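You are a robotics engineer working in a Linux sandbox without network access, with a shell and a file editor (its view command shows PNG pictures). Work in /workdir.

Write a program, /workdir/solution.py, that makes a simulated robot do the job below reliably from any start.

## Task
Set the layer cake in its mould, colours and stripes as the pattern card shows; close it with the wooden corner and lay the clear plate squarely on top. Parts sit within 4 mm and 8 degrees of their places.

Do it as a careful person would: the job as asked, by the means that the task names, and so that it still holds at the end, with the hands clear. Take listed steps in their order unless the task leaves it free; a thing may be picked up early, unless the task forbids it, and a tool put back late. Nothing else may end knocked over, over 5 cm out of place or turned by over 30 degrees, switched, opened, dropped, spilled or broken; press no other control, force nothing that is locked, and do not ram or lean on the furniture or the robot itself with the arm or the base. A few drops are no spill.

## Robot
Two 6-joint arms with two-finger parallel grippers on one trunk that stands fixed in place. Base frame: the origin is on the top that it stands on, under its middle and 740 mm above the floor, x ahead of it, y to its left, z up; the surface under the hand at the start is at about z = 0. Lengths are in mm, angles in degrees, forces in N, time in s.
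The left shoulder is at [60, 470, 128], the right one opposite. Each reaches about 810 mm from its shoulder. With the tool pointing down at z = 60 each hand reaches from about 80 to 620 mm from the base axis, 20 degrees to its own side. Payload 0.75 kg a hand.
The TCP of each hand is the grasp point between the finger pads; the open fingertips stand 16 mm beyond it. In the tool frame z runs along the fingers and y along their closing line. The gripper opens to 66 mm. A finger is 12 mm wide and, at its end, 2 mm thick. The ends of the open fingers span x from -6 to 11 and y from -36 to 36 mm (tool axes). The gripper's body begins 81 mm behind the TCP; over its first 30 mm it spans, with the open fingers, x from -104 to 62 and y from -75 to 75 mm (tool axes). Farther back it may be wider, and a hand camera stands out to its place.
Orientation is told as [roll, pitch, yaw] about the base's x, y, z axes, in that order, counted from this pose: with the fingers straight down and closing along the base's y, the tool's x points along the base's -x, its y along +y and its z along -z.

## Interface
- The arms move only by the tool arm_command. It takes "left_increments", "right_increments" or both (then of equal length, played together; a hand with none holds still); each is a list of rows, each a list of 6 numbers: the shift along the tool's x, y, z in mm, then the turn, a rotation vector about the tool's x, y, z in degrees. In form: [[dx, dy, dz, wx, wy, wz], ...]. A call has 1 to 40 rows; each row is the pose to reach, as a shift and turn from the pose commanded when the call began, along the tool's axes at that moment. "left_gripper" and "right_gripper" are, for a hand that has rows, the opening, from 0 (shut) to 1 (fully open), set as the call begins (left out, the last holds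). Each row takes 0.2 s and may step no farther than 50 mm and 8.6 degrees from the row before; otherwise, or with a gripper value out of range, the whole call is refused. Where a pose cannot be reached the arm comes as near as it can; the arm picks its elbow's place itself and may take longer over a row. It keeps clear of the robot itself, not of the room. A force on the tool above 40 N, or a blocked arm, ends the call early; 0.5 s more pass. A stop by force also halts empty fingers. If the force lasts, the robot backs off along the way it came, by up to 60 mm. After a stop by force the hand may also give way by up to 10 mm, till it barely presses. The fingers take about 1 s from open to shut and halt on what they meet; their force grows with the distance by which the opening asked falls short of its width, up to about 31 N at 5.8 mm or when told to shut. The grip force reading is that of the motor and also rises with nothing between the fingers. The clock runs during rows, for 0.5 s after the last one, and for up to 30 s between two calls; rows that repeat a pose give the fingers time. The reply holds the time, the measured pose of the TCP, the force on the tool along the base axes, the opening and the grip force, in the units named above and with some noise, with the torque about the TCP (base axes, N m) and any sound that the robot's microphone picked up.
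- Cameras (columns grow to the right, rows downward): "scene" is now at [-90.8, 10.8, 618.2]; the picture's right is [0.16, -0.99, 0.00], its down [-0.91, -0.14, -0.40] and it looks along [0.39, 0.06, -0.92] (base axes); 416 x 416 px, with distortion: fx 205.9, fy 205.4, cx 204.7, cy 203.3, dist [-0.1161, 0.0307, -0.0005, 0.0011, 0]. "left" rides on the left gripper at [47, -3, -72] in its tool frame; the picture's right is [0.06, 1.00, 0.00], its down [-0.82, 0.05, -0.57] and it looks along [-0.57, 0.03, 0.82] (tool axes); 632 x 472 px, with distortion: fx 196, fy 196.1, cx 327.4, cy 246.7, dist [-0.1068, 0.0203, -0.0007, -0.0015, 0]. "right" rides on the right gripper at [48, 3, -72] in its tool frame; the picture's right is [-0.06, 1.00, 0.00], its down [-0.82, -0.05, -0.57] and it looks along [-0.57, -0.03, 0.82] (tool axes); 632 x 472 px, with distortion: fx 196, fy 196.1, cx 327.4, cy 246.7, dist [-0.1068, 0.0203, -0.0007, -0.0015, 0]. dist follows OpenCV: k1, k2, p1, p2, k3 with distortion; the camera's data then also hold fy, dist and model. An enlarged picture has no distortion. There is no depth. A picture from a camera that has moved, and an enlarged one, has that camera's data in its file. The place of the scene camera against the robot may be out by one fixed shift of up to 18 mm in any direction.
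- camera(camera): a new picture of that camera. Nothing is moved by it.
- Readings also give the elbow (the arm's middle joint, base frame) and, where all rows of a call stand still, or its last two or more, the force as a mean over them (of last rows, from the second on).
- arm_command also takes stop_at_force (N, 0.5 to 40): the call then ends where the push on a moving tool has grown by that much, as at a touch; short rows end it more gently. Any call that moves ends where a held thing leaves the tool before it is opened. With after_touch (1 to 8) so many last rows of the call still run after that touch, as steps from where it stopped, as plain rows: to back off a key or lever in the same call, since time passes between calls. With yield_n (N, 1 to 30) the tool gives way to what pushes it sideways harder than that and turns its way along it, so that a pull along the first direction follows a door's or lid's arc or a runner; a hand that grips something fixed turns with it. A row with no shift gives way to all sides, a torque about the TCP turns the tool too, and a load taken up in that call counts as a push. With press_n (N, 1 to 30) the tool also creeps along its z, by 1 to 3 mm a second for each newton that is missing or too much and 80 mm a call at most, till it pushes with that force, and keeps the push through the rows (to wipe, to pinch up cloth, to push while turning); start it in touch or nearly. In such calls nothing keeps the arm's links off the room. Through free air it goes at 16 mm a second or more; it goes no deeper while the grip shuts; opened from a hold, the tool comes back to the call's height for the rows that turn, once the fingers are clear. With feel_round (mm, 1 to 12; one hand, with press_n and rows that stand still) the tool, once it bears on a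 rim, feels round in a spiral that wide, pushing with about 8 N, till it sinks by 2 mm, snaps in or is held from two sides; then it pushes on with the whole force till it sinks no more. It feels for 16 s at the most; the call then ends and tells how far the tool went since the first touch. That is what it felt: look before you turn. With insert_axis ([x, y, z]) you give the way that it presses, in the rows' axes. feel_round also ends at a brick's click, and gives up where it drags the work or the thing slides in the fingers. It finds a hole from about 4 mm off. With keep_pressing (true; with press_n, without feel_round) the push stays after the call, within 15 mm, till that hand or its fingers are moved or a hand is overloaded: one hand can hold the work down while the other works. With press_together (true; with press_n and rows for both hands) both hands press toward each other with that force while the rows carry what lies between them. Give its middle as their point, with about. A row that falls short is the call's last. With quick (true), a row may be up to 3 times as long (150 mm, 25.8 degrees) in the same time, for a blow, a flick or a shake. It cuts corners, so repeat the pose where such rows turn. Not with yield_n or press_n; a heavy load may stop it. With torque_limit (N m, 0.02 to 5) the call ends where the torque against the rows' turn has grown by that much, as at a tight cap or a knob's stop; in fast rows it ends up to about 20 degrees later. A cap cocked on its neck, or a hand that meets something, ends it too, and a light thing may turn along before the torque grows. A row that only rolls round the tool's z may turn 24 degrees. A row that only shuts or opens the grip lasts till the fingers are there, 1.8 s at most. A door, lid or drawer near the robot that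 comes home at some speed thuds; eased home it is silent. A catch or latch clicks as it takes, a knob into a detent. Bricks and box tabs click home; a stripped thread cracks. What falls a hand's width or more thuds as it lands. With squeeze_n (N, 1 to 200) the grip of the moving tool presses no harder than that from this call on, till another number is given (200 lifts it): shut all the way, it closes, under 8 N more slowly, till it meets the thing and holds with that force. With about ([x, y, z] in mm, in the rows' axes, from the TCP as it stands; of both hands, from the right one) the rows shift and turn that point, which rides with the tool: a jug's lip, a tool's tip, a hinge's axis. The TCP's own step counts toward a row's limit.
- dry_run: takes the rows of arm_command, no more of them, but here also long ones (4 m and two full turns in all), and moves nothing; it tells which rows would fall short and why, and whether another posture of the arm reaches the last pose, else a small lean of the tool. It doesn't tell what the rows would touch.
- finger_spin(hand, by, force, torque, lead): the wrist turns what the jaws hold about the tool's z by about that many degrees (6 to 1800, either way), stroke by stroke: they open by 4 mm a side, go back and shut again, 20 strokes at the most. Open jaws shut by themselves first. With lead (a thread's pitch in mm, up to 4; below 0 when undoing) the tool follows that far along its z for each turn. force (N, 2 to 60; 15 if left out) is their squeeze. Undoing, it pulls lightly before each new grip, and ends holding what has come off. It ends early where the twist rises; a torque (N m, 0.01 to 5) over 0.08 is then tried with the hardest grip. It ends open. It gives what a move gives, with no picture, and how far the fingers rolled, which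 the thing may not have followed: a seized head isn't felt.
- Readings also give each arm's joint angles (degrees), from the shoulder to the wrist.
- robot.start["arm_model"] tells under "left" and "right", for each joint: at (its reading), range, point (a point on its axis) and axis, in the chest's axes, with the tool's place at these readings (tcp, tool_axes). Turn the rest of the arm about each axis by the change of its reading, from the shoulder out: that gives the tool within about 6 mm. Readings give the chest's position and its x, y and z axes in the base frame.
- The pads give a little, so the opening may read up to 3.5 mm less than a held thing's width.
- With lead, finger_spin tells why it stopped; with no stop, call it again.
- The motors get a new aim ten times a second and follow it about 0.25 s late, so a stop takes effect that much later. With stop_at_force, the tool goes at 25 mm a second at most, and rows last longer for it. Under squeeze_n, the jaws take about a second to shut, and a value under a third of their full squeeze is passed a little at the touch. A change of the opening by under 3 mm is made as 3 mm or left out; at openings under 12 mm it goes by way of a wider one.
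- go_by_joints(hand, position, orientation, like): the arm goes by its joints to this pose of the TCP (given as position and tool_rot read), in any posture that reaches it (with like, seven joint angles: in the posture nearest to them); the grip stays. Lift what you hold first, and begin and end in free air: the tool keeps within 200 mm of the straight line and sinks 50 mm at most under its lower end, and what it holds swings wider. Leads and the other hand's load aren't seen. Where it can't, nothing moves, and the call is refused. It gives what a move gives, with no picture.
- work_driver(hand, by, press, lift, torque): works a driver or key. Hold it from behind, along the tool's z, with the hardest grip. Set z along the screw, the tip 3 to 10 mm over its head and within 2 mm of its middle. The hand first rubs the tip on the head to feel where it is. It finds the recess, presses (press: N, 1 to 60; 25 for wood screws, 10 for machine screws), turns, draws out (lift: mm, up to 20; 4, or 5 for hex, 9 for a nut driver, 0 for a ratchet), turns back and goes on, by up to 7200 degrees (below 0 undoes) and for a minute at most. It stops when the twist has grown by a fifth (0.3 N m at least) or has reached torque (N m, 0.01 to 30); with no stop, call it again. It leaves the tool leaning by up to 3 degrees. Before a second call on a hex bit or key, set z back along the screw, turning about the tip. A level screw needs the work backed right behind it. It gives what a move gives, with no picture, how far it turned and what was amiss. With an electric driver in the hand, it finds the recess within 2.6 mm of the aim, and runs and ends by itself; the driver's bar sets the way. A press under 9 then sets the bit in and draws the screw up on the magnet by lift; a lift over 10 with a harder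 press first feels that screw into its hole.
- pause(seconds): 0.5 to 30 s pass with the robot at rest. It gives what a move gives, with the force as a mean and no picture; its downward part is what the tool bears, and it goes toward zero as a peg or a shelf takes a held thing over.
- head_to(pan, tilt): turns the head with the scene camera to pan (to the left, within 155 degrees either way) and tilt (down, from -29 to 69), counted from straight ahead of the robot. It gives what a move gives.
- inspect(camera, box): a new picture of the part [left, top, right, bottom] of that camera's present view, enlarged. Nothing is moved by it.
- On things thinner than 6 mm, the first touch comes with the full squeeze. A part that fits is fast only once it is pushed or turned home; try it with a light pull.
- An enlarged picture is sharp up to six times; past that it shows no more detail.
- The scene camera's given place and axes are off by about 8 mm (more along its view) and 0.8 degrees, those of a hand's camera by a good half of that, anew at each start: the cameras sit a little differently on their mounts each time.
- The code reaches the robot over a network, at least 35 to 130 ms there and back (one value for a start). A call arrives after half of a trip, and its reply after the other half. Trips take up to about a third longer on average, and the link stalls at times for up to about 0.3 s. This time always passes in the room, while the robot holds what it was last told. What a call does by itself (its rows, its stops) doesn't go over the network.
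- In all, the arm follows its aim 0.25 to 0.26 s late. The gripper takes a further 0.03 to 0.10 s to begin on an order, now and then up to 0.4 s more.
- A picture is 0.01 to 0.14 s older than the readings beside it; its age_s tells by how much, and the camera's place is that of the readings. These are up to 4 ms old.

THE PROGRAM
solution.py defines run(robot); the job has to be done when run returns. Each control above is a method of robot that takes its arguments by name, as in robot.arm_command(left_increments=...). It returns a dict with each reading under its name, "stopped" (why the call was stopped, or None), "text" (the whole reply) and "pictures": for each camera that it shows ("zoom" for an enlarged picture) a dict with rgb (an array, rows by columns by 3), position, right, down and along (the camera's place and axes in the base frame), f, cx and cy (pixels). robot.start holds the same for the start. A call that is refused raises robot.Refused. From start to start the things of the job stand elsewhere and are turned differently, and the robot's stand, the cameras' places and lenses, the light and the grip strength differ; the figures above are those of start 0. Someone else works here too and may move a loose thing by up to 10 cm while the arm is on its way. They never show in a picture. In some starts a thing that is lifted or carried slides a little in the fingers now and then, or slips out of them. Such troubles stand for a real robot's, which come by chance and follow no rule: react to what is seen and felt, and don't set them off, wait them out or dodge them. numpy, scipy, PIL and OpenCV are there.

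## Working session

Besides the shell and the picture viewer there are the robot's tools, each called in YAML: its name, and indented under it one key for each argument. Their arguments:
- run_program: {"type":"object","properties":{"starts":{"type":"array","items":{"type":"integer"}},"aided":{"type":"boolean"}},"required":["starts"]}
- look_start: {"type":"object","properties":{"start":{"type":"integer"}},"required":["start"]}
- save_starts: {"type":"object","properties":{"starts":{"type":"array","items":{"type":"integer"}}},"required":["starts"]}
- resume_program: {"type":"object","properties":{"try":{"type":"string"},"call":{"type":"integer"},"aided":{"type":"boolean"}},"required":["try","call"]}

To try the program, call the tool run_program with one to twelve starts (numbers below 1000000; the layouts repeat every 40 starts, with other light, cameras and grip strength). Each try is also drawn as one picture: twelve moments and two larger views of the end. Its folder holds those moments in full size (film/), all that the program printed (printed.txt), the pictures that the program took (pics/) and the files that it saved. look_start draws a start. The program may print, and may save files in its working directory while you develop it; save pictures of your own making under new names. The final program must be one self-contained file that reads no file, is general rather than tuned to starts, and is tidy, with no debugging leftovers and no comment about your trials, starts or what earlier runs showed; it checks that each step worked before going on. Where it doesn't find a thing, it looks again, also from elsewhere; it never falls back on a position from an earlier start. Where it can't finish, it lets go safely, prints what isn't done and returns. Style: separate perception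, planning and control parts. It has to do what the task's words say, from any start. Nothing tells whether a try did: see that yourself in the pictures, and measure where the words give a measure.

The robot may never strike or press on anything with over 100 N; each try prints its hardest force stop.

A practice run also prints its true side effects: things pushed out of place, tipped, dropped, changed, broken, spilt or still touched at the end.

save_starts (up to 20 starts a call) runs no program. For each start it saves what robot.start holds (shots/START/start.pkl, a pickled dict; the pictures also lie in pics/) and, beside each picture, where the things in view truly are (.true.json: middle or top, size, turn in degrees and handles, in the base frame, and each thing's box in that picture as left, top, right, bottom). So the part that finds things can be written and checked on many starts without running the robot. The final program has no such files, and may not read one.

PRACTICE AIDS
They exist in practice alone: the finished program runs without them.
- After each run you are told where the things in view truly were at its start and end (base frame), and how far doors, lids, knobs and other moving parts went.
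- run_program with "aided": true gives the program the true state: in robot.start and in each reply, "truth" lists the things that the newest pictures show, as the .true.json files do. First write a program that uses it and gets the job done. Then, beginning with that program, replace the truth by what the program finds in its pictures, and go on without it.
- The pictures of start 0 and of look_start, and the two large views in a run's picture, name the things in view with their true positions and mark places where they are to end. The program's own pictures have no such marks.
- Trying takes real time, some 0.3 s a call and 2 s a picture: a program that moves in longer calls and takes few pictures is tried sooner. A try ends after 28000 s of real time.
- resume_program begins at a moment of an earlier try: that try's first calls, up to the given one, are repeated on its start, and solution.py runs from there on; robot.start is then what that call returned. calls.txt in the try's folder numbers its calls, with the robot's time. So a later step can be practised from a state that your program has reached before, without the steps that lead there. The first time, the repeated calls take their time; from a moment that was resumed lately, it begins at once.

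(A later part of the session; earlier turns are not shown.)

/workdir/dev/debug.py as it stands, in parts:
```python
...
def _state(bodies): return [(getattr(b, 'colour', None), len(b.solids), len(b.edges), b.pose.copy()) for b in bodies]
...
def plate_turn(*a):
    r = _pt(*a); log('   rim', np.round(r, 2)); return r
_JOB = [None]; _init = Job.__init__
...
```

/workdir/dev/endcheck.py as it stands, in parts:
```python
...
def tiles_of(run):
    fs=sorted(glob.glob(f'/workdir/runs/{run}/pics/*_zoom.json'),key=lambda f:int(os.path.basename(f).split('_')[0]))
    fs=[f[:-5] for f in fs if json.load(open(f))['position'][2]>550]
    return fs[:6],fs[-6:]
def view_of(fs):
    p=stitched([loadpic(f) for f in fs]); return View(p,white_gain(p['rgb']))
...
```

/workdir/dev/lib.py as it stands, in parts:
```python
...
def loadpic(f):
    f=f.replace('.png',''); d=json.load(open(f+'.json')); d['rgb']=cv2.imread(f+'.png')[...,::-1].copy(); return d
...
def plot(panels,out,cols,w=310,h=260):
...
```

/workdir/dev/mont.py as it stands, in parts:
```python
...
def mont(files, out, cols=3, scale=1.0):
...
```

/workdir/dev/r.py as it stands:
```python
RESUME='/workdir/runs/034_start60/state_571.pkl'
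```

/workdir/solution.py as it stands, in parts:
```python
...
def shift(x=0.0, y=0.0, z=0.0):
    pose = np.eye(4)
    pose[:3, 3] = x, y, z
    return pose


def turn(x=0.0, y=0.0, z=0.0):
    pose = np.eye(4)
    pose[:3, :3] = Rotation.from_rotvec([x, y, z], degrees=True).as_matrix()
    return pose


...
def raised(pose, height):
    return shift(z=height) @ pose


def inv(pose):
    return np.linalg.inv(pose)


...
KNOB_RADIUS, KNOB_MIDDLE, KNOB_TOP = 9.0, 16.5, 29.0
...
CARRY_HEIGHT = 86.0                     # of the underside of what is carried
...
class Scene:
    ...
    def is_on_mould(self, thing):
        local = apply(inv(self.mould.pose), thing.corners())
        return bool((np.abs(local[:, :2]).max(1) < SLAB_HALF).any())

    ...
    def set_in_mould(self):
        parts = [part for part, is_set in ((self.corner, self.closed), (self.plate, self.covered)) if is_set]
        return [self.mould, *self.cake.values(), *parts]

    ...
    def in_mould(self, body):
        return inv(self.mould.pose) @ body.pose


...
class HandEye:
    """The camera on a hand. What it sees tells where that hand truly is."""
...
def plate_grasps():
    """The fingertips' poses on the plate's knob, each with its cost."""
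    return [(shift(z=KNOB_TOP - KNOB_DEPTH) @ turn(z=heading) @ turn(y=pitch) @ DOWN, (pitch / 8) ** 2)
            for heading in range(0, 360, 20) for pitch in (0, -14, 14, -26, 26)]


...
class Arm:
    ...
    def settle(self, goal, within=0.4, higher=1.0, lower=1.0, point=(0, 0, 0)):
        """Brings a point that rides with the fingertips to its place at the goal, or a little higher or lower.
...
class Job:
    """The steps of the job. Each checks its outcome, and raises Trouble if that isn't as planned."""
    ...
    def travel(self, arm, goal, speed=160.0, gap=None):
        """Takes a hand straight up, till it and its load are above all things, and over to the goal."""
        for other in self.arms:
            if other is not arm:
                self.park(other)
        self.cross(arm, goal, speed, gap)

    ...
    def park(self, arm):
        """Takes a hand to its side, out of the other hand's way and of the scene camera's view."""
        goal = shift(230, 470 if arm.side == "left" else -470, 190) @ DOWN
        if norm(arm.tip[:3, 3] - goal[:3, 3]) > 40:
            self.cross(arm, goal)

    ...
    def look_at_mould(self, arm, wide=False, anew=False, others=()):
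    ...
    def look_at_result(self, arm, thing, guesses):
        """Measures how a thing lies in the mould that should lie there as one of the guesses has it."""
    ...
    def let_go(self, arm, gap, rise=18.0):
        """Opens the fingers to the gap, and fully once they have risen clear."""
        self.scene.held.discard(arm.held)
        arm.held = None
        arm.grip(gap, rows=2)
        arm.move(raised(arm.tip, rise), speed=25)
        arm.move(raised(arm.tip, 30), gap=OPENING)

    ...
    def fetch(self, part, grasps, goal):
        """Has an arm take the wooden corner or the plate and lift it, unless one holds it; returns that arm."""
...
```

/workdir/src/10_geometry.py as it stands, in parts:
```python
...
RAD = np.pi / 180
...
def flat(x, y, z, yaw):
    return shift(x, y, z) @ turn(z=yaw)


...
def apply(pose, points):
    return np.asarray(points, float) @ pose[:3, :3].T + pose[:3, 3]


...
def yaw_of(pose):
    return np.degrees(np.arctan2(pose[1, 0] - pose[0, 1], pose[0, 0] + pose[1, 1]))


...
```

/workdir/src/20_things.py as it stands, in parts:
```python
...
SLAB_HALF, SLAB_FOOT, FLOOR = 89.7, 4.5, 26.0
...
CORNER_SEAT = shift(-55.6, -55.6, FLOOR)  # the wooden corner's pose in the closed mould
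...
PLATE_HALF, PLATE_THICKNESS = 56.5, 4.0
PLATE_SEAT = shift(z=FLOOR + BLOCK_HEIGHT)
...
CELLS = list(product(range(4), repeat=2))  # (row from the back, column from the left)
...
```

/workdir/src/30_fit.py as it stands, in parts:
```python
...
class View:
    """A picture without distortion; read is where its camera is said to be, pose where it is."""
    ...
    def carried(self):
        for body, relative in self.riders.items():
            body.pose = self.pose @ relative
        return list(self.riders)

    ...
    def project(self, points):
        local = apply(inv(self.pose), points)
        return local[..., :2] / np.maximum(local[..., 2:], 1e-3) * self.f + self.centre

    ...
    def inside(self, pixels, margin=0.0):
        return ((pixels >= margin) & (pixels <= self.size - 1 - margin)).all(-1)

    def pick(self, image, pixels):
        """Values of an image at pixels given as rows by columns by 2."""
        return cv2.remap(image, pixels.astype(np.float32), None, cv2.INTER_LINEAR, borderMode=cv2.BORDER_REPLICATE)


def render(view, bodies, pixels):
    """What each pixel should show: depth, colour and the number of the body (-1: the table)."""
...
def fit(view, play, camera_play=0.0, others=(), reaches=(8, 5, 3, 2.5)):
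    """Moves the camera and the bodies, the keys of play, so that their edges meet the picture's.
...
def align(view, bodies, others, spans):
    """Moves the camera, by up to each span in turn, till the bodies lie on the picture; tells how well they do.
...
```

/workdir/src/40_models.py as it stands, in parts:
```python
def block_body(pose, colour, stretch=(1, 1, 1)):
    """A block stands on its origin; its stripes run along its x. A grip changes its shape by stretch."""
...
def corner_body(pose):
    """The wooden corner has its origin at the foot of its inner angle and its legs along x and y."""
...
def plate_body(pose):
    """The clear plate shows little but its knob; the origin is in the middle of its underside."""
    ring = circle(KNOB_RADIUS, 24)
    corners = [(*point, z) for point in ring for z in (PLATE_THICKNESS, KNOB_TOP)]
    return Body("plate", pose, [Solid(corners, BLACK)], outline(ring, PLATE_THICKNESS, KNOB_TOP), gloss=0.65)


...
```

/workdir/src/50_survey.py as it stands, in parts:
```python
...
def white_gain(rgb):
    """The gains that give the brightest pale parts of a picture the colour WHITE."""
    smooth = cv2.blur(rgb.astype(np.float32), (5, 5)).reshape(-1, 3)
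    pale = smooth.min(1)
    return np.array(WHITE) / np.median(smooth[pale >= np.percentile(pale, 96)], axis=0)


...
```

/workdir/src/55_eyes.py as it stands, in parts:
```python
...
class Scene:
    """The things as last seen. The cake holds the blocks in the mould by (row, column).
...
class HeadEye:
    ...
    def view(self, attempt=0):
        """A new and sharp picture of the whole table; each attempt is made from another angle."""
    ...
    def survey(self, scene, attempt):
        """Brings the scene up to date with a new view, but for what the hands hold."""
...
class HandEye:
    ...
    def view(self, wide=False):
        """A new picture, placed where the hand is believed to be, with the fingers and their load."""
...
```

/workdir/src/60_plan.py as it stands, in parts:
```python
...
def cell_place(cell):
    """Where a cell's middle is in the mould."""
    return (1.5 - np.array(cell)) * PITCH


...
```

View /workdir/view/a.png

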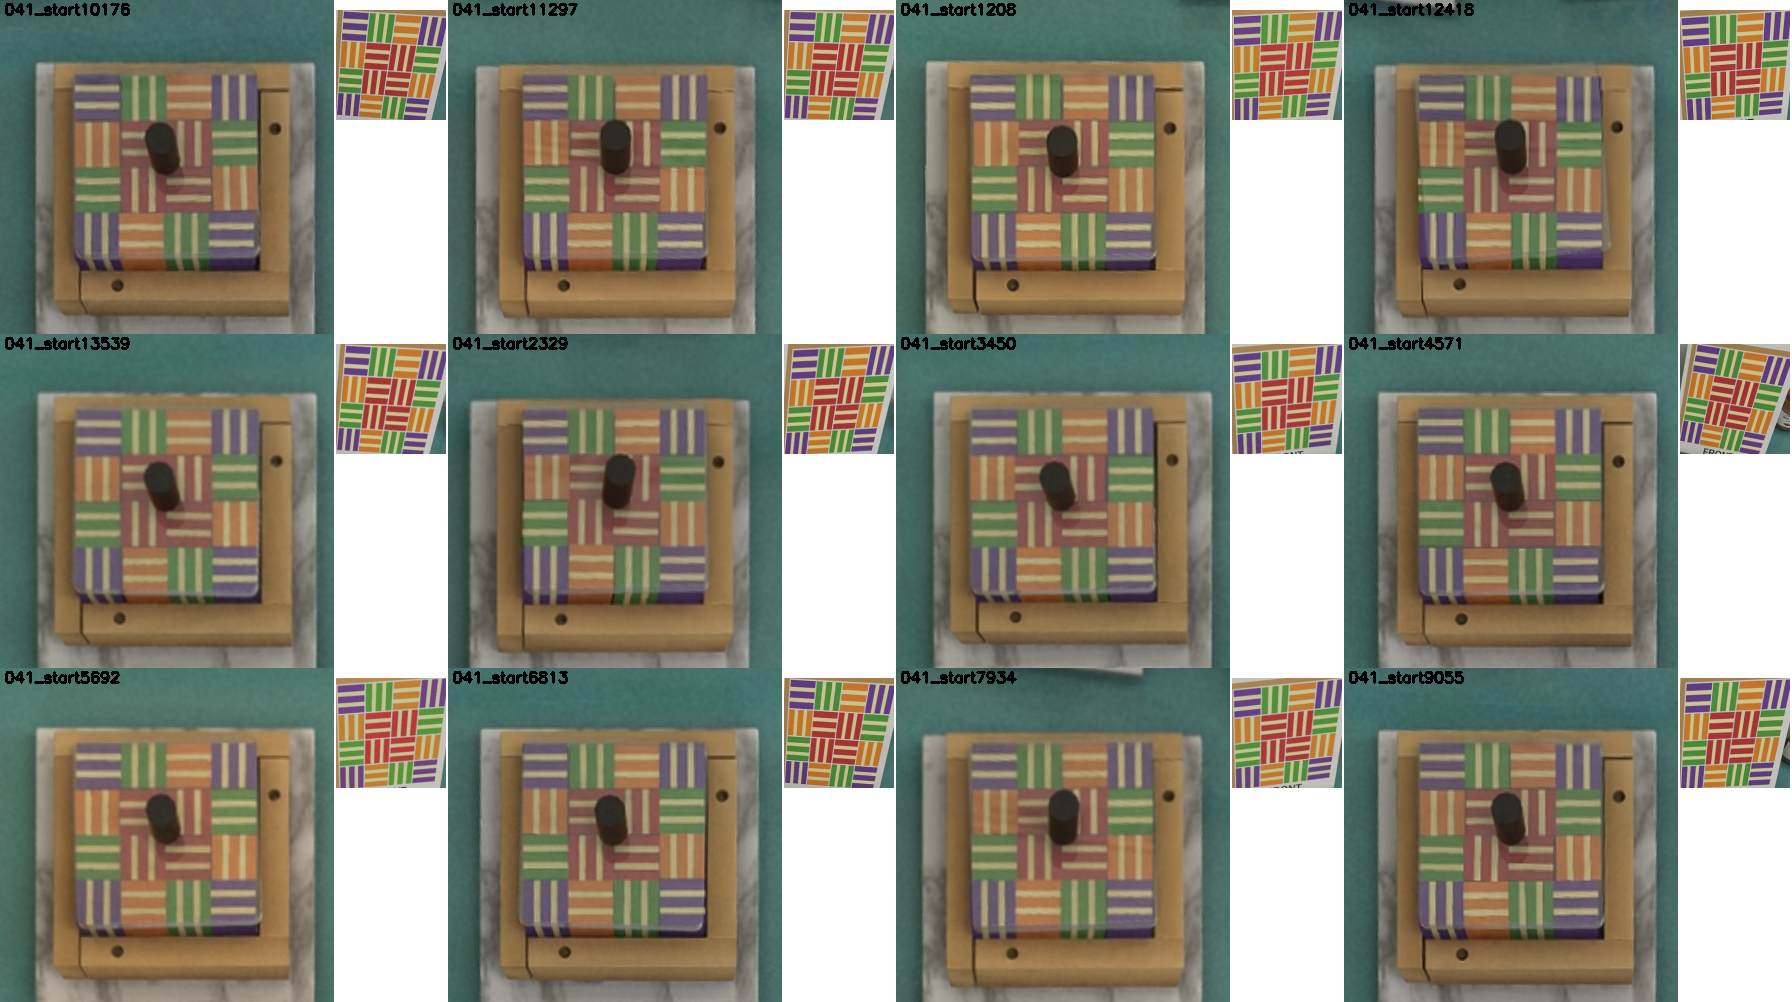

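```bash
cd /workdir/dev; cat > t30.py <<'EOF'
from endcheck import *
run=sys.argv[1]
first,last=tiles_of(run)
head=object.__new__(HeadEye); head.correction=np.eye(4); sc=Scene()
v0=view_of(first); head.view=lambda a=0:v0; head.survey(sc,0)
v=view_of(last); v.pose=v.read@head.correction; m=sc.mould
blocks=[block_body(m.pose@flat(*cell_place(c),FLOOR,90*sc.pattern[c[0]][c[1]][1]),sc.pattern[c[0]][c[1]][0]) for c in CELLS]
corner=corner_body(m.pose@CORNER_SEAT); plate=plate_body(m.pose@PLATE_SEAT)
fit(v,{m:0.0,**dict.fromkeys(blocks,(1,1,0,0,0,2)),corner:(3,3,0,0,0,3),plate:(3,3,0,0,0,0)},(3,3,3,0,0,1),reaches=(6,4,3,2.5,2.5))
im=np.clip(v.rgb[...,::-1]*1.4,0,255).astype(np.uint8)
g=np.mgrid[-80:80:.25,-80:80:.25]; P=np.dstack([-g[0],-g[1],np.full(g[0].shape,70.)])
top=v.pick(im,v.project(apply(m.pose,P)))
fs=sorted(glob.glob(f'/workdir/runs/{run}/pics/*_zoom.png'),key=lambda f:int(os.path.basename(f).split('_')[0]))
print(fs[-14:-6], 'plate at start', sc.plate.place, yaw_of(sc.plate.pose), 'mould', yaw_of(m.pose))
ims=[cv2.resize(top,(640,640))]+[cv2.copyMakeBorder(cv2.resize(cv2.imread(f),(640,480)),0,160,0,0,0) for f in fs[-11:-6]]
mont(ims,'/workdir/view/b.png',3,1)
EOF
python t30.py 041_start12418
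```

```text
['/workdir/runs/041_start12418/pics/638_zoom.png', '/workdir/runs/041_start12418/pics/640_zoom.png', '/workdir/runs/041_start12418/pics/642_zoom.png', '/workdir/runs/041_start12418/pics/646_zoom.png', '/workdir/runs/041_start12418/pics/650_zoom.png', '/workdir/runs/041_start12418/pics/652_zoom.png', '/workdir/runs/041_start12418/pics/655_zoom.png', '/workdir/runs/041_start12418/pics/660_zoom.png'] plate at start [ 57.48 259.     0.  ] 1.1030747280600341 mould 2.5484265421268586
```

View /workdir/view/b.png

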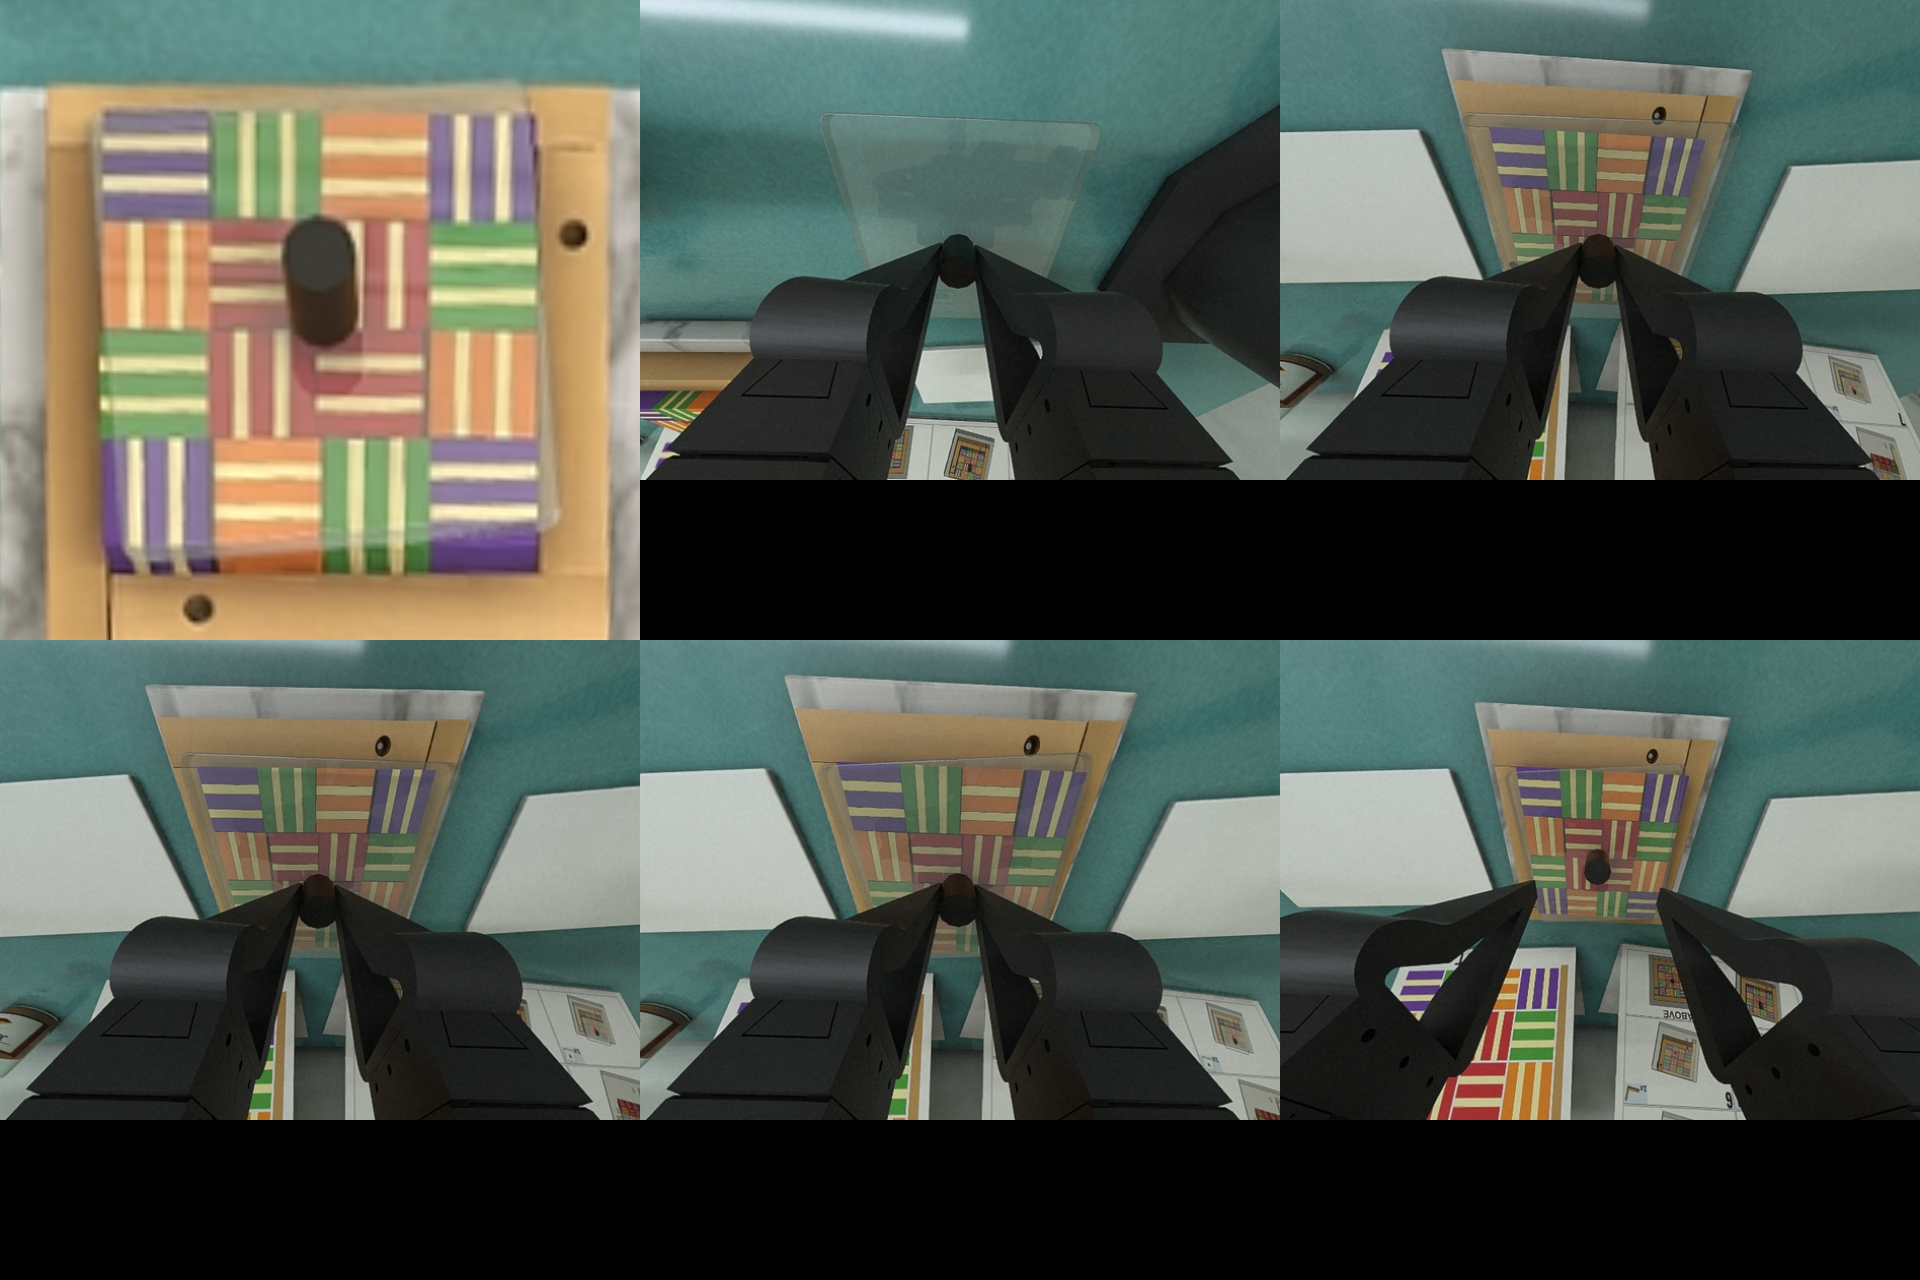

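```bash
cd /workdir/dev; cat > t31.py <<'EOF'
from endcheck import *
def setup(run):
    first,last=tiles_of(run)
    head=object.__new__(HeadEye); head.correction=np.eye(4); sc=Scene()
    v0=view_of(first); head.view=lambda a=0:v0; head.survey(sc,0)
    v=view_of(last); v.pose=v.read@head.correction; m=sc.mould
    blocks=[block_body(m.pose@flat(*cell_place(c),FLOOR,90*sc.pattern[c[0]][c[1]][1]),sc.pattern[c[0]][c[1]][0]) for c in CELLS]
    corner=corner_body(m.pose@CORNER_SEAT); plate=plate_body(m.pose@PLATE_SEAT)
    fit(v,{m:0.0,**dict.fromkeys(blocks,(1,1,0,0,0,2)),corner:(3,3,0,0,0,3),plate:(3,3,0,0,0,0)},(3,3,3,0,0,1),reaches=(6,4,3,2.5,2.5))
    return v,plate,[m,corner,*blocks]
def parts(view,plate,others):
    reach = int(1.5 * PLATE_HALF) + 6
    grid = np.mgrid[-reach:reach + 1, -reach:reach + 1].T
    pixels = view.project(apply(plate.pose, np.dstack([grid, np.full(grid.shape[:2], PLATE_THICKNESS)])))
    rgb = view.pick(cv2.GaussianBlur(view.rgb, (0, 0), 0.8), pixels) + 1
    pale = cv2.GaussianBlur(rgb.min(2) / rgb.max(2), (0, 0), 0.8)
    behind = render(view, [*others, *view.carried()], pixels.reshape(-1, 2))[1].reshape(rgb.shape).astype(np.float32)
    even = cv2.morphologyEx(behind, cv2.MORPH_GRADIENT, np.ones((7, 7))).max(2) < 5
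    vivid = behind.min(2) < 0.8 * behind.max(2)
    usable = (even & vivid & (rgb.max(2) > 60) & view.inside(pixels, 3)).astype(np.float32)
    yaws = np.arange(-45, 45, 0.5)
    way = np.exp(1j * RAD * (yaws[:, None, None] + np.arange(0, 360, 90)[:, None]))
    along = 1j * np.arange(-48, 49, 2)
    def sample(image, out):
        points = (way * (out + along)).reshape(len(yaws), -1)
        return view.pick(image, np.dstack([points.real, points.imag]) + reach).reshape(len(yaws), 4, -1)
    sides = [(np.clip((sample(pale, out - 1.5) - sample(pale, out + 1.5)) / 0.06, -1, 1) * sample(usable, out)).mean(2)
             for out in PLATE_HALF + np.arange(-3, 3.1, 0.5)]
    return rgb,pale,behind,usable,yaws,np.max(sides,axis=0)
def hand(run,n,bodies):
    p=loadpic(f'/workdir/runs/{run}/pics/{n}_zoom'); st=None
    v=View(p,1.0); v=View(p,white_gain(p['rgb'])); s=align(v,bodies,[],(6,28,60)); fit(v,dict.fromkeys(bodies,0.0),(6,6,6,2,2,2),(),(5,3,2.5)); return v,s
if __name__=='__main__':
    run='041_start12418'; v,plate,B=setup(run); views=[v]
    hv,s=hand(run,660,B); print(s); views.append(hv)
    ims=[];pan=[]
    for w in views:
        fit(w,{plate:(3,3,0,0,0,0)},others=B)
        rgb,pale,behind,usable,yaws,sides=parts(w,plate,B); print(plate_turn(w,plate,B))
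        up=lambda a:cv2.resize(np.clip(a,0,255).astype(np.uint8),(400,400))
        ims+=[up(rgb[...,::-1]*1.3),up(np.dstack([pale*300]*3)),up(behind[...,::-1]*(.4+.6*usable[...,None]))]
        pan.append(('s',[np.c_[yaws,sides[:,k]][60:120] for k in range(4)]+[np.c_[yaws,sides.mean(1)][60:120]]))
    plot(pan,'/workdir/view/c.png',1,400,400); c=cv2.imread('/workdir/view/c.png')
    mont(ims[:3]+[c[:400,:400]]+ims[3:]+[c[-400:,:400]],'/workdir/view/b.png',4,1)
EOF
python t31.py
```

```text
0.9217634967224184
(np.float64(1.5), np.float32(0.3456184))
(np.float64(1.5), np.float32(0.4563995))
```

View /workdir/view/b.png

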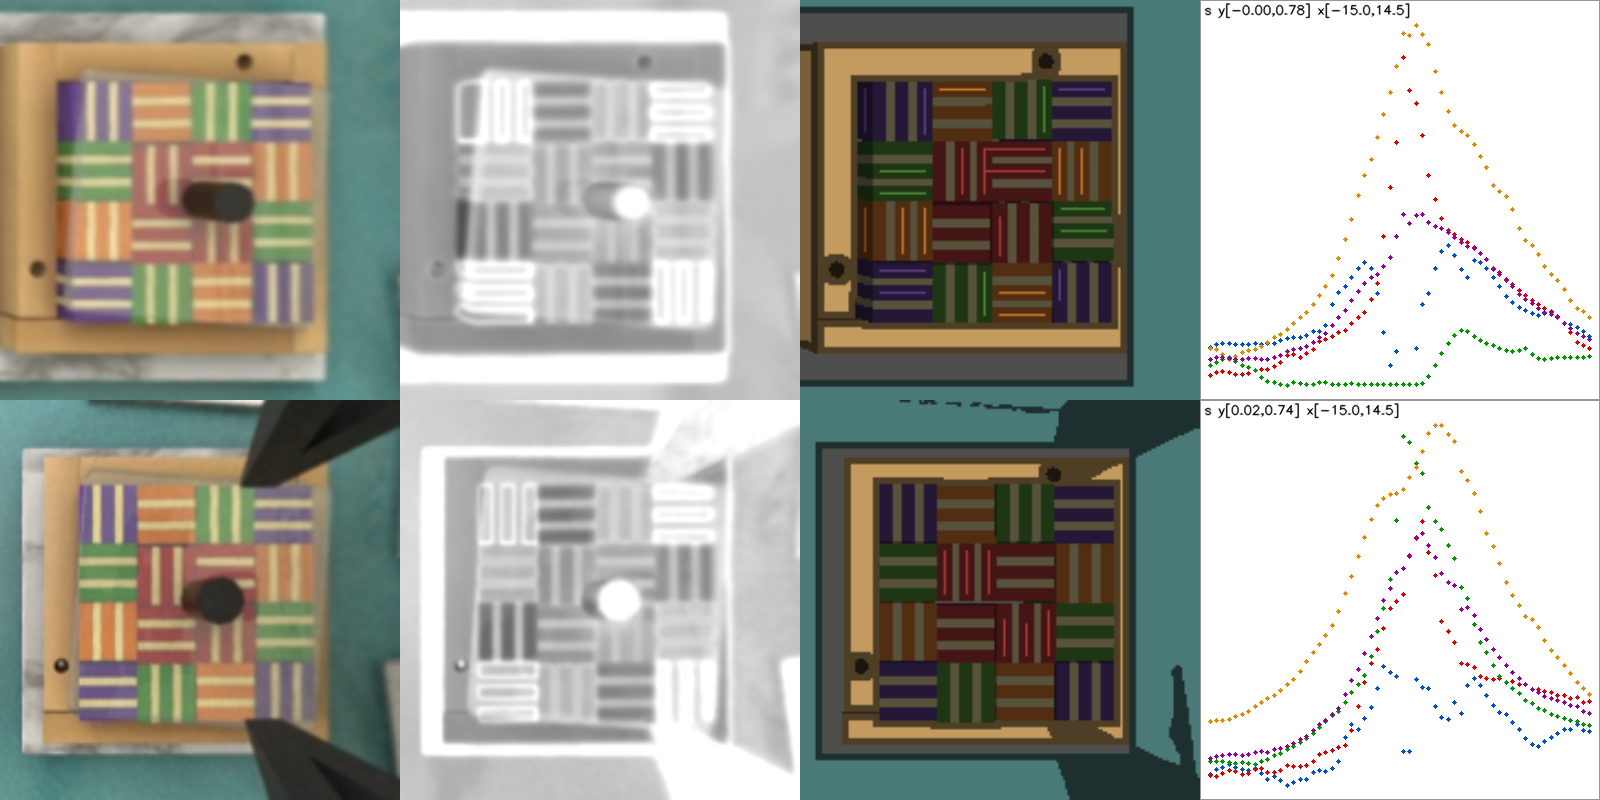

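```bash
cd /workdir; cat dev/debug.py | cut -c1-220; cat dev/ed.py; for r in 76 81 84; do ls runs/040_start$r/state_* | sort -t_ -k3 -n | tail -2; done
```

```text
# ---- development hooks ----
import pickle, os, time, traceback
np.set_printoptions(suppress=True, precision=2, linewidth=250)
_L = open('log.txt', 'w'); _N = [0]; _CLOCK = [0.0]; _KEYS = set()
def log(*a): print(f'{_CLOCK[0]:6.1f}', *a, file=_L); _L.flush()
def _overlay(view, bodies, others=()):
    im = np.clip(view.rgb[..., ::-1], 0, 255).astype(np.uint8)
    try:
        m = Marks(view, bodies, others)
        f, n, c = m.measure(view, 2.5); p = m.locate(view)[1]; e = abs(((f - p) * n).sum(1))
        for u, a, b in zip(p, e, c):
            cv2.circle(im, tuple(int(round(v)) for v in u), 1, (255, 0, 255) if b <= .1 else (0, 255, 0) if a < .6 else (0, 255, 255) if a < 1.2 else (0, 0, 255), -1)
    except Exception: pass
    return im
def _state(bodies): return [(getattr(b, 'colour', None), len(b.solids), len(b.edges), b.pose.copy()) for b in bodies]
_note = Arm.note
def note(self, reply):
    _CLOCK[0] = reply['clock']; _note(self, reply); self.force = reply[self.side + '_force']; self.gf = reply[self.side + '_grasp_force']
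    for k in reply:
        if not k.startswith(('left_', 'right_', 'left joints', 'right joints', 'chest', 'head', 'pictures', 'text', 'clock', 'stopped', 'arm_model')): log('KEY', k, reply[k])
    if reply['stopped']: log('STOPPED', reply['stopped'], 'call', _CALLS[0], 'gap', self.gap, self.gf, 'tip', self.tip[:3, 3])
Arm.note = note
_view = HandEye.view
def view(self, *a, **k):
    v = _view(self, *a, **k); _N[0] += 1; v.n = _N[0]; os.makedirs('looks', exist_ok=True)
    if self.arm.held and not self.arm.held.colour or a or k: pickle.dump(dict(rgb=np.clip(v.rgb, 0, 255).astype(np.uint8), f=v.f, centre=v.centre, pose=v.pose.copy(), bodies=_state(_JOB[0].scene.things()), riders=_state(
    pass; v.believed = v.pose.copy(); return v
HandEye.view = view
_locate = HandEye.locate
def locate(self, view, anchors, play, *a, **k):
    t = time.process_time(); tip = self.arm.tip
    dump = dict(rgb=np.clip(view.rgb, 0, 255).astype(np.uint8), f=view.f, centre=view.centre, pose=view.pose.copy(), bodies=_state(play), anchors=[b in anchors for b in play], riders=_state(view.carried()), gap=self.arm.
    ok = _locate(self, view, anchors, play, *a, **k)
    os.makedirs('looks', exist_ok=True); dump['after'] = (view.pose.copy(), _state(play)); pickle.dump(dump, open(f'looks/{view.n:03d}.pkl', 'wb'))
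    cv2.imwrite(f'looks/{view.n:03d}.jpg', _overlay(view, list(play), a[0] if a else ()))
    n = sum(b.seen for b in anchors)
    log(f' look {view.n} {self.arm.side[0]} ok={int(ok)} m={sum(b.seen * b.match for b in anchors) / max(n, 1):.2f}/{n:.0f} tip', self.arm.tip[:3, 3].round(1), 'corr', step_between(tip, self.arm.tip), f't={time.process_t
    return ok
HandEye.locate = locate
_hold = HandEye.check_hold
def check_hold(self, view, others, *a, **k):
    h = self.arm.hold; ok = _hold(self, view, others, *a, **k); held = view.held
    r = dict(view.riders); del view.riders[held]; cv2.imwrite(f'looks/{view.n:03d}h.jpg', _overlay(view, [held], others)); view.riders = r
    log(f'   hold ok={int(ok)} m={held.match:.2f}/{held.seen:.0f} change', step_between(h, self.arm.hold), 'gap', self.arm.gap, self.arm.gf)
    return ok
HandEye.check_hold = check_hold
_plan = plan_transfer
def plan_transfer(arms, scene, cell, *a):
    t = time.process_time(); r = _plan(arms, scene, cell, *a)
    if r.arm: log('PLAN', cell, r.arm.side, r.block.colour, r.block.place.round(), 'pickyaw', round(yaw_of(r.block.pose @ r.grasp @ DOWN)), tuple(r.setting)[:3], r.gap, round(r.cost, 1), f't={time.process_time() - t:.1f}
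    return r
_pr = plan_relay
def plan_relay(arms, scene, block):
    t = time.process_time(); r = _pr(arms, scene, block); tip = block.pose @ r.grasp
    log('RELAY', r.arm.side, block.name, block.middle.round(), 'lean', round(lean_of(block.pose)), 'tip yaw', round(yaw_of(tip @ DOWN)), 'tilt', round(lean_of(tip)), r.gap, round(r.cost, 1), f't={time.process_time() - t:
    return r
_pp = plan_push
def plan_push(arms, scene, cell, axis):
    r = _pp(arms, scene, cell, axis); log('PUSH', cell, axis, r[0] and (r[0].side, round(yaw_of(r[1] @ DOWN)), round(lean_of(r[1])))); return r
_mo = make_out_block
def make_out_block(views, block, others):
    t = time.process_time(); was = block.middle
    pickle.dump(dict(views=[dict(rgb=np.clip(v.rgb, 0, 255).astype(np.uint8), f=v.f, centre=v.centre, pose=v.pose.copy(), riders=_state(v.carried()), gap=66) for v in views], block=_state([block])[0], others=_state(other
    ok = _mo(views, block, others)
    log('MAKEOUT', views[0].n, int(ok), block.name, was.round(), '->', block.middle.round(1), 'lean', round(lean_of(block.pose)), 'up', block.pose[2, :3], f'm={block.match:.2f} t={time.process_time() - t:.1f}')
    cv2.imwrite(f'looks/{views[0].n:03d}mo.jpg', np.hstack([_overlay(v, [block], others) for v in views])); return ok
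_settle = Arm.settle
def settle(self, goal, within=0.4, higher=1.0, lower=1.0, point=(0, 0, 0)):
    n = _CALLS[0]; _settle(self, goal, within, higher, lower, point)
    log('   settle', _CALLS[0] - n, apply(self.tip, point) - apply(goal, point), step_between(goal, self.tip)[3:])
Arm.settle = settle
_M = open('moves.txt', 'w'); _fl = Friction.learn
def flearn(self, way, miss):
    a = [a for a in _JOB[0].arms if a.friction is self][0]
    print(a.side, _CLOCK[0], *np.r_[a.joints, way, miss, (self.learnt + self.recent).ravel(), a.chain.radius(a.read)].round(3), file=_M); _M.flush(); _fl(self, way, miss)
Friction.learn = flearn
_grip = Arm.grip
def grip(self, gap, *a, **k):
    job = _JOB[0]
    _grip(self, gap, *a, **k); log('  grip', gap, '->', self.gap, self.gf)
Arm.grip = grip
def _cake(job):
    for r in range(4):
        o = []
        for c in range(4):
            if (r, c) in job.scene.cake:
                p = job.scene.in_mould(job.scene.cake[r, c]); d = p[:2, 3] - cell_place((r, c)); o.append(f'({d[0]:5.1f},{d[1]:5.1f},{wrap(yaw_of(p), 90):5.1f})')
        if o: log('   cake', *o)
_lm = HandEye.find_in_mould
def find_in_mould(self, view, scene, thing, guesses):
    ok = _lm(self, view, scene, thing, guesses)
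    p = scene.in_mould(thing); log('  SET', thing.name, int(ok), p[:3, 3], 'lean', round(lean_of(p), 1), 'yaw', round(wrap(yaw_of(p), 90), 1), f'm={thing.match:.2f}/{thing.seen:.0f}')
    cv2.imwrite(f'looks/{view.n:03d}h.jpg', _overlay(view, [thing], [b for b in scene.set_in_mould() if b is not thing]))
    return ok
HandEye.find_in_mould = find_in_mould
_pt = plate_turn
def plate_turn(*a):
    r = _pt(*a); log('   rim', np.round(r, 2)); return r
_JOB = [None]; _init = Job.__init__
_CALLS = [0]
class _Robot:
    def __init__(self, robot):
        self._r = robot; self.Refused = robot.Refused; self.start = robot.start
        if RESUME: self.start = pickle.load(open(RESUME.rsplit('/', 1)[0] + '/start.pkl', 'rb'))
        pickle.dump(dict(self.start), open('start.pkl', 'wb'))
    def __getattr__(self, name):
        def call(**k):
            r = getattr(self._r, name)(**k); _CALLS[0] += 1; _CLOCK[0] = r.get('clock', _CLOCK[0]); return r
        return call
class _Loader(pickle.Unpickler):
    def persistent_load(self, p): return self.robot if p == 'robot' else None if p == 'paint' else globals()[p[6:]]
def _save(job, tag):
    log('STATE', tag, _CALLS[0])
    try:
        with open(f'state_{_CALLS[0]}.pkl', 'wb') as f: _Saver2(f).dump(({k: v for k, v in job.__dict__.items() if not callable(v)}, _CALLS[0]))
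    except Exception: log(traceback.format_exc())
def _blank(name): return object.__new__(globals()[name])
class _Saver2(pickle.Pickler):
    def persistent_id(self, o):
        if isinstance(o, _Robot): return 'robot'
        if o is _blank: return 'class _blank'
        if callable(o) and getattr(o, '__name__', '') == 'paint': return 'paint'
    def reducer_override(self, o):
        n = type(o).__name__
        if globals().get(n) is type(o) and hasattr(o, '__dict__') and type(o).__module__ == Job.__module__: return _blank, (n,), o.__dict__
        return NotImplemented
RESUME = None
def init(self, robot):
    _JOB[0] = self; robot = _Robot(robot); _init(self, robot)
    if RESUME:
        l = _Loader(open(RESUME, 'rb')); l.robot = robot; d, _CALLS[0] = l.load(); self.__dict__.update(d)
        for b in [*self.scene.loose, *self.scene.cake.values()]: b.solids, b.edges = (lambda n: (n.solids, n.edges))(block_body(b.pose, b.colour))
        s = self.scene; Body.gloss = 0.0
        if s.plate: s.plate.gloss = plate_body(s.plate.pose).gloss
        if s.corner: s.corner.solids = corner_body(s.corner.pose).solids
        for b in s.held:
            if b.colour: b.solids = block_body(b.pose, b.colour).solids
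        def once(): del self.survey
        self.survey = once
for _name in ('lay_block', 'close_mould', 'cover_cake', 'put_down', 'examine', 'relay'):
    def _wrap(f, tag):
        def g(self, *a, **k): _save(self, (tag, *[x for x in a if isinstance(x, tuple)])); return f(self, *a, **k)
        return g
    setattr(Job, _name, _wrap(getattr(Job, _name), _name))
Job.__init__ = init
_hv = HeadEye.view
def hview(self, *a):
    v = _hv(self, *a); _N[0] += 1; os.makedirs('looks', exist_ok=True); self_n = _N[0]; _HV[:] = [v, self_n]
    pickle.dump(dict(rgb=np.clip(v.rgb, 0, 255).astype(np.uint8), f=v.f, centre=v.centre, pose=v.pose.copy(), read=v.read), open(f'looks/{self_n:03d}head.pkl', 'wb'))
    with open(f'looks/{self_n:03d}scene.pkl', 'wb') as f: _Saver2(f).dump(_JOB[0].scene)
    return v
HeadEye.view = hview; _HV = []
_hs = HeadEye.survey
def hsurvey(self, scene, attempt):
    t = time.process_time(); old = list(scene.loose)
    try: _hs(self, scene, attempt)
    finally:
        v, n = _HV; cv2.imwrite(f'looks/{n:03d}head.jpg', _overlay(v, scene.things(), trays_under(scene.loose)))
        log('SURVEY', n, attempt, 'mould', scene.mould and (scene.mould.place.round(1), round(yaw_of(scene.mould.pose), 1)), 'loose', len(scene.loose), 'min match', round(min([b.match for b in scene.loose] or [1]), 2), f
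            [(b.colour, b.middle.round(), round(lean_of(b.pose)), round(b.match, 2), int(b.is_known)) for b in scene.loose if old and b not in old or lean_of(b.pose) > 10 or not b.is_known])
HeadEye.survey = hsurvey
_tinit = Trouble.__init__
def tinit(self, *a): log('TROUBLE', *a); _tinit(self, *a)
Trouble.__init__ = tinit
_run = run
def run(robot):
    try: _run(robot)
    finally:
        job = _JOB[0]
        if job.scene.mould: _cake(job)
        for a in job.arms: log(a.side, 'fingers', a.fingers[:3, 3], 'learnt', a.friction.learnt.ravel())
def _p(f): return f if '/' in f else f'/workdir/src/{f}.py'
def sub(f,a,b):
    f=_p(f); s=open(f).read(); assert s.count(a)==1,(f,s.count(a),a); open(f,'w').write(s.replace(a,b))
def between(f,a,b,new):
    f=_p(f); s=open(f).read(); i=s.index(a); j=s.index(b,i) if b else len(s); open(f,'w').write(s[:i]+new+s[j:])
runs/040_start76/state_518.pkl
runs/040_start76/state_542.pkl
runs/040_start81/state_584.pkl
runs/040_start81/state_629.pkl
runs/040_start84/state_588.pkl
runs/040_start84/state_622.pkl
```

```bash
cd /workdir; cp solution.py dev/final_041.py; cat > dev/inj5.py <<'EOF'

_TH = [None]; _K = [0]; _real_turn = plate_turn
def _dump_turn(view, plate, others, tag):
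    _K[0] += 1; sc = _JOB[0].scene; os.makedirs('rims', exist_ok=True)
    pickle.dump(dict(rgb=np.clip(view.rgb, 0, 255).astype(np.uint8), f=view.f, centre=view.centre, pose=view.pose.copy(), plate=plate.pose.copy(), mould=sc.mould.pose.copy(),
        bodies=_state(others), riders=_state(view.carried()), gap=getattr(view, 'gap', 66), tag=tag, th=_TH[0]), open(f'rims/{_K[0]:03d}.pkl', 'wb'))
_view2 = HandEye.view
def view2(self, *a, **k):
    v = _view2(self, *a, **k); v.gap = self.arm.gap; return v
HandEye.view = view2
def square_up(view, plate, others):
    yaw, clarity = _real_turn(view, plate, others); _dump_turn(view, plate, others, 'hand')
    if clarity > 0.2 and not _JOB[0].scene.is_on_mould(plate): plate.pose = plate.pose @ turn(z=yaw)
    return clarity > 0.2
def cover_cake(self):
    scene, plate = self.scene, self.scene.plate
    for th, x, y in ANGLES:
        _TH[0] = th; seat = shift(x, y) @ PLATE_SEAT @ turn(z=th)
        if not scene.is_on_mould(plate): plate.pose = plate.pose @ turn(z=-90 * round(yaw_of(scene.in_mould(plate)) / 90))
        arm = self.fetch(plate, plate_grasps(), seat)
        def tip_for(height): return scene.mould.pose @ raised(seat, height) @ inv(arm.hold)
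        self.travel(arm, tip_for(CARRY_HEIGHT - PLATE_SEAT[2, 3]), speed=90)
        for height, within in ((9, 2.0), (4, 0.5), (0.7, 1.0)):
            self.look_at_mould(arm, wide=True)
            arm.settle(tip_for(height), within, point=arm.hold[:3, 3])
        self.let_go(arm, 2 * KNOB_RADIUS + 14, rise=15)
        self.look_at_result(arm, plate, [seat])
        self.park(arm)
        v = self.head.view(0); B = scene.set_in_mould(); fit(v, dict.fromkeys(B, 0.0), (5, 5, 3, 0, 0, 1), [plate]); _dump_turn(v, plate, B, 'head')
    scene.covered = True
Job.cover_cake = cover_cake
EOF
echo "RESUME='/workdir/runs/040_start76/state_542.pkl'; ANGLES=[(3,0,0),(-5,1,1),(8,-1,0),(-12,0,-2),(22,1,0),(42,0,0),(-2,-1,1),(0,0,0)]" > dev/r.py; sh dev/build.sh dev/r.py dev/inj5.py; cat dev/build.sh; tail -3 solution.py
```

```text
cd /workdir; cat src/*.py dev/debug.py "$@" > solution.py; python -m pyflakes solution.py 2>/dev/null | head; python -c "compile(open('solution.py').read(),'s','exec')"
        v = self.head.view(0); B = scene.set_in_mould(); fit(v, dict.fromkeys(B, 0.0), (5, 5, 3, 0, 0, 1), [plate]); _dump_turn(v, plate, B, 'head')
    scene.covered = True
Job.cover_cake = cover_cake
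```

resume_program:
  try: "040_start76"
  call: 542

```text
start 76: the program ran to its end; ended at 1065 s after 265 calls; force stops 0; side effects: none; picture: runs/042_start76/film.png
truly, at the start (base frame, mm): cake mould middle [169.0, 54.0, 26.0], turned -92.0 degrees; striped cake block middle [205.0, 344.0, 27.0], turned 10.0 degrees; striped cake block middle [334.0, -330.0, 27.0], turned -85.0 degrees; striped cake block middle [281.0, 224.0, 27.0], turned -88.0 degrees; striped cake block middle [200.0, 407.0, 27.0], turned 14.0 degrees; striped cake block middle [276.0, 287.0, 27.0], turned -82.0 degrees; striped cake block middle [269.0, -203.0, 27.0], turned -94.0 degrees; striped cake block middle [215.0, 219.0, 27.0], turned 8.0 degrees; striped cake block middle [335.0, -204.0, 27.0], turned 9.0 degrees; striped cake block middle [335.0, -141.0, 27.0], turned -96.0 degrees; striped cake block middle [268.0, -329.0, 27.0], turned -96.0 degrees; striped cake block middle [269.0, -140.0, 27.0], turned -4.0 degrees; striped cake block middle [335.0, -267.0, 27.0], turned -91.0 degrees; striped cake block middle [271.0, 349.0, 27.0], turned -78.0 degrees; striped cake block middle [210.0, 281.0, 27.0], turned -77.0 degrees; striped cake block middle [266.0, 412.0, 27.0], turned -81.0 degrees
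truly, at the end (base frame, mm): cake mould middle [169.0, 54.0, 26.0], turned -92.0 degrees; striped cake block middle [209.0, 11.0, 46.0], turned 179.0 degrees; striped cake block middle [211.0, 67.0, 46.0], turned -2.0 degrees; striped cake block middle [128.0, 69.0, 46.0], turned -91.0 degrees; striped cake block middle [129.0, 97.0, 46.0], turned -1.0 degrees; striped cake block middle [184.0, 95.0, 46.0], turned -2.0 degrees; striped cake block middle [183.0, 68.0, 46.0], turned -93.0 degrees; striped cake block middle [155.0, 69.0, 46.0], turned -2.0 degrees; striped cake block middle [127.0, 42.0, 46.0], turned -1.0 degrees; striped cake block middle [182.0, 12.0, 46.0], turned -90.0 degrees; striped cake block middle [156.0, 42.0, 46.0], turned -92.0 degrees; striped cake block middle [183.0, 40.0, 46.0], turned -2.0 degrees; striped cake block middle [154.0, 13.0, 46.0], turned -1.0 degrees; striped cake block middle [213.0, 94.0, 46.0], turned -92.0 degrees; striped cake block middle [210.0, 40.0, 46.0], turned 88.0 degrees; striped cake block middle [157.0, 97.0, 46.0], turned -92.0 degrees
The cake is set, closed and covered.
```

```bash
cd /workdir; echo "RESUME='/workdir/runs/040_start84/state_622.pkl'; ANGLES=[(-3,1,0),(5,0,-1),(-8,0,1),(12,1,1),(-25,0,0),(-6,-2,0),(2,1,-1),(0,0,0)]" > dev/r.py; sh dev/build.sh dev/r.py dev/inj5.py; grep -E "SET|TROUBLE" runs/042_start76/log.txt | cut -c1-120; ls runs/042_start76/rims | wc -l
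```

```text
 766.7   SET plate 1 [-0.92 -0.08 66.  ] lean 0.0 yaw 3.0 m=0.97/31
 783.9   SET plate 1 [-0.83 -0.04 66.  ] lean 0.0 yaw 3.0 m=0.97/35
 785.7   SET plate 1 [-0.67 -0.05 66.  ] lean 0.0 yaw 3.0 m=0.97/31
 787.5   SET plate 1 [-0.39 -0.1  66.  ] lean 0.0 yaw 3.0 m=1.00/38
 802.6   SET plate 1 [ 0.01  1.48 66.  ] lean 0.0 yaw -5.0 m=0.91/32
 819.8   SET plate 1 [ 0.1   1.63 66.  ] lean 0.0 yaw -5.0 m=1.00/32
 821.5   SET plate 1 [ 0.19  1.48 66.  ] lean 0.0 yaw -5.0 m=1.00/38
 823.3   SET plate 1 [ 0.49  1.33 66.  ] lean 0.0 yaw -5.0 m=1.00/37
 844.9   SET plate 1 [-2.28 -0.19 66.  ] lean 0.0 yaw 8.0 m=1.00/31
 863.0   SET plate 1 [-2.27 -0.11 66.  ] lean 0.0 yaw 8.0 m=1.00/31
 864.8   SET plate 1 [-2.1  -0.11 66.  ] lean 0.0 yaw 8.0 m=1.00/33
 866.6   SET plate 1 [-1.78 -0.18 66.  ] lean 0.0 yaw 8.0 m=1.00/34
 891.8   SET plate 1 [ 0.18 -2.05 66.  ] lean 0.0 yaw -12.0 m=0.85/27
 909.4   SET plate 1 [ 0.31 -1.96 66.  ] lean 0.0 yaw -12.0 m=0.90/31
 911.2   SET plate 1 [ 0.37 -1.96 66.  ] lean 0.0 yaw -12.0 m=1.00/29
 913.0   SET plate 1 [ 0.68 -2.22 66.  ] lean 0.0 yaw -12.0 m=1.00/38
 938.7   SET plate 1 [ 0.04 -1.26 66.  ] lean 0.0 yaw 22.0 m=1.00/33
 957.4   SET plate 1 [ 0.04 -1.91 66.  ] lean 0.0 yaw 22.0 m=0.86/28
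 959.4   SET plate 1 [ 0.16 -2.05 66.  ] lean 0.0 yaw 22.0 m=1.00/33
 961.3   SET plate 1 [ 0.46 -2.25 66.  ] lean 0.0 yaw 22.0 m=0.95/38
 978.0   SET plate 1 [-0.87 -0.56 66.  ] lean 0.0 yaw 42.0 m=1.00/32
 995.7   SET plate 1 [-0.89 -0.49 66.  ] lean 0.0 yaw 42.0 m=0.94/33
 997.5   SET plate 1 [-0.73 -0.5  66.  ] lean 0.0 yaw 42.0 m=1.00/30
 999.1   SET plate 1 [-0.42 -0.71 66.  ] lean 0.0 yaw 42.0 m=0.97/37
1016.0   SET plate 1 [-1.92  1.64 66.  ] lean 0.0 yaw -2.0 m=0.92/24
1033.7   SET plate 1 [-1.52  2.25 66.  ] lean 0.0 yaw -2.0 m=0.97/32
1035.5   SET plate 1 [-1.45  2.13 66.  ] lean 0.0 yaw -2.0 m=0.97/31
1037.2   SET plate 1 [-1.07  1.94 66.  ] lean 0.0 yaw -2.0 m=1.00/37
1055.4   SET plate 1 [-1.1  -0.35 66.  ] lean 0.0 yaw 0.0 m=0.92/24
72
```

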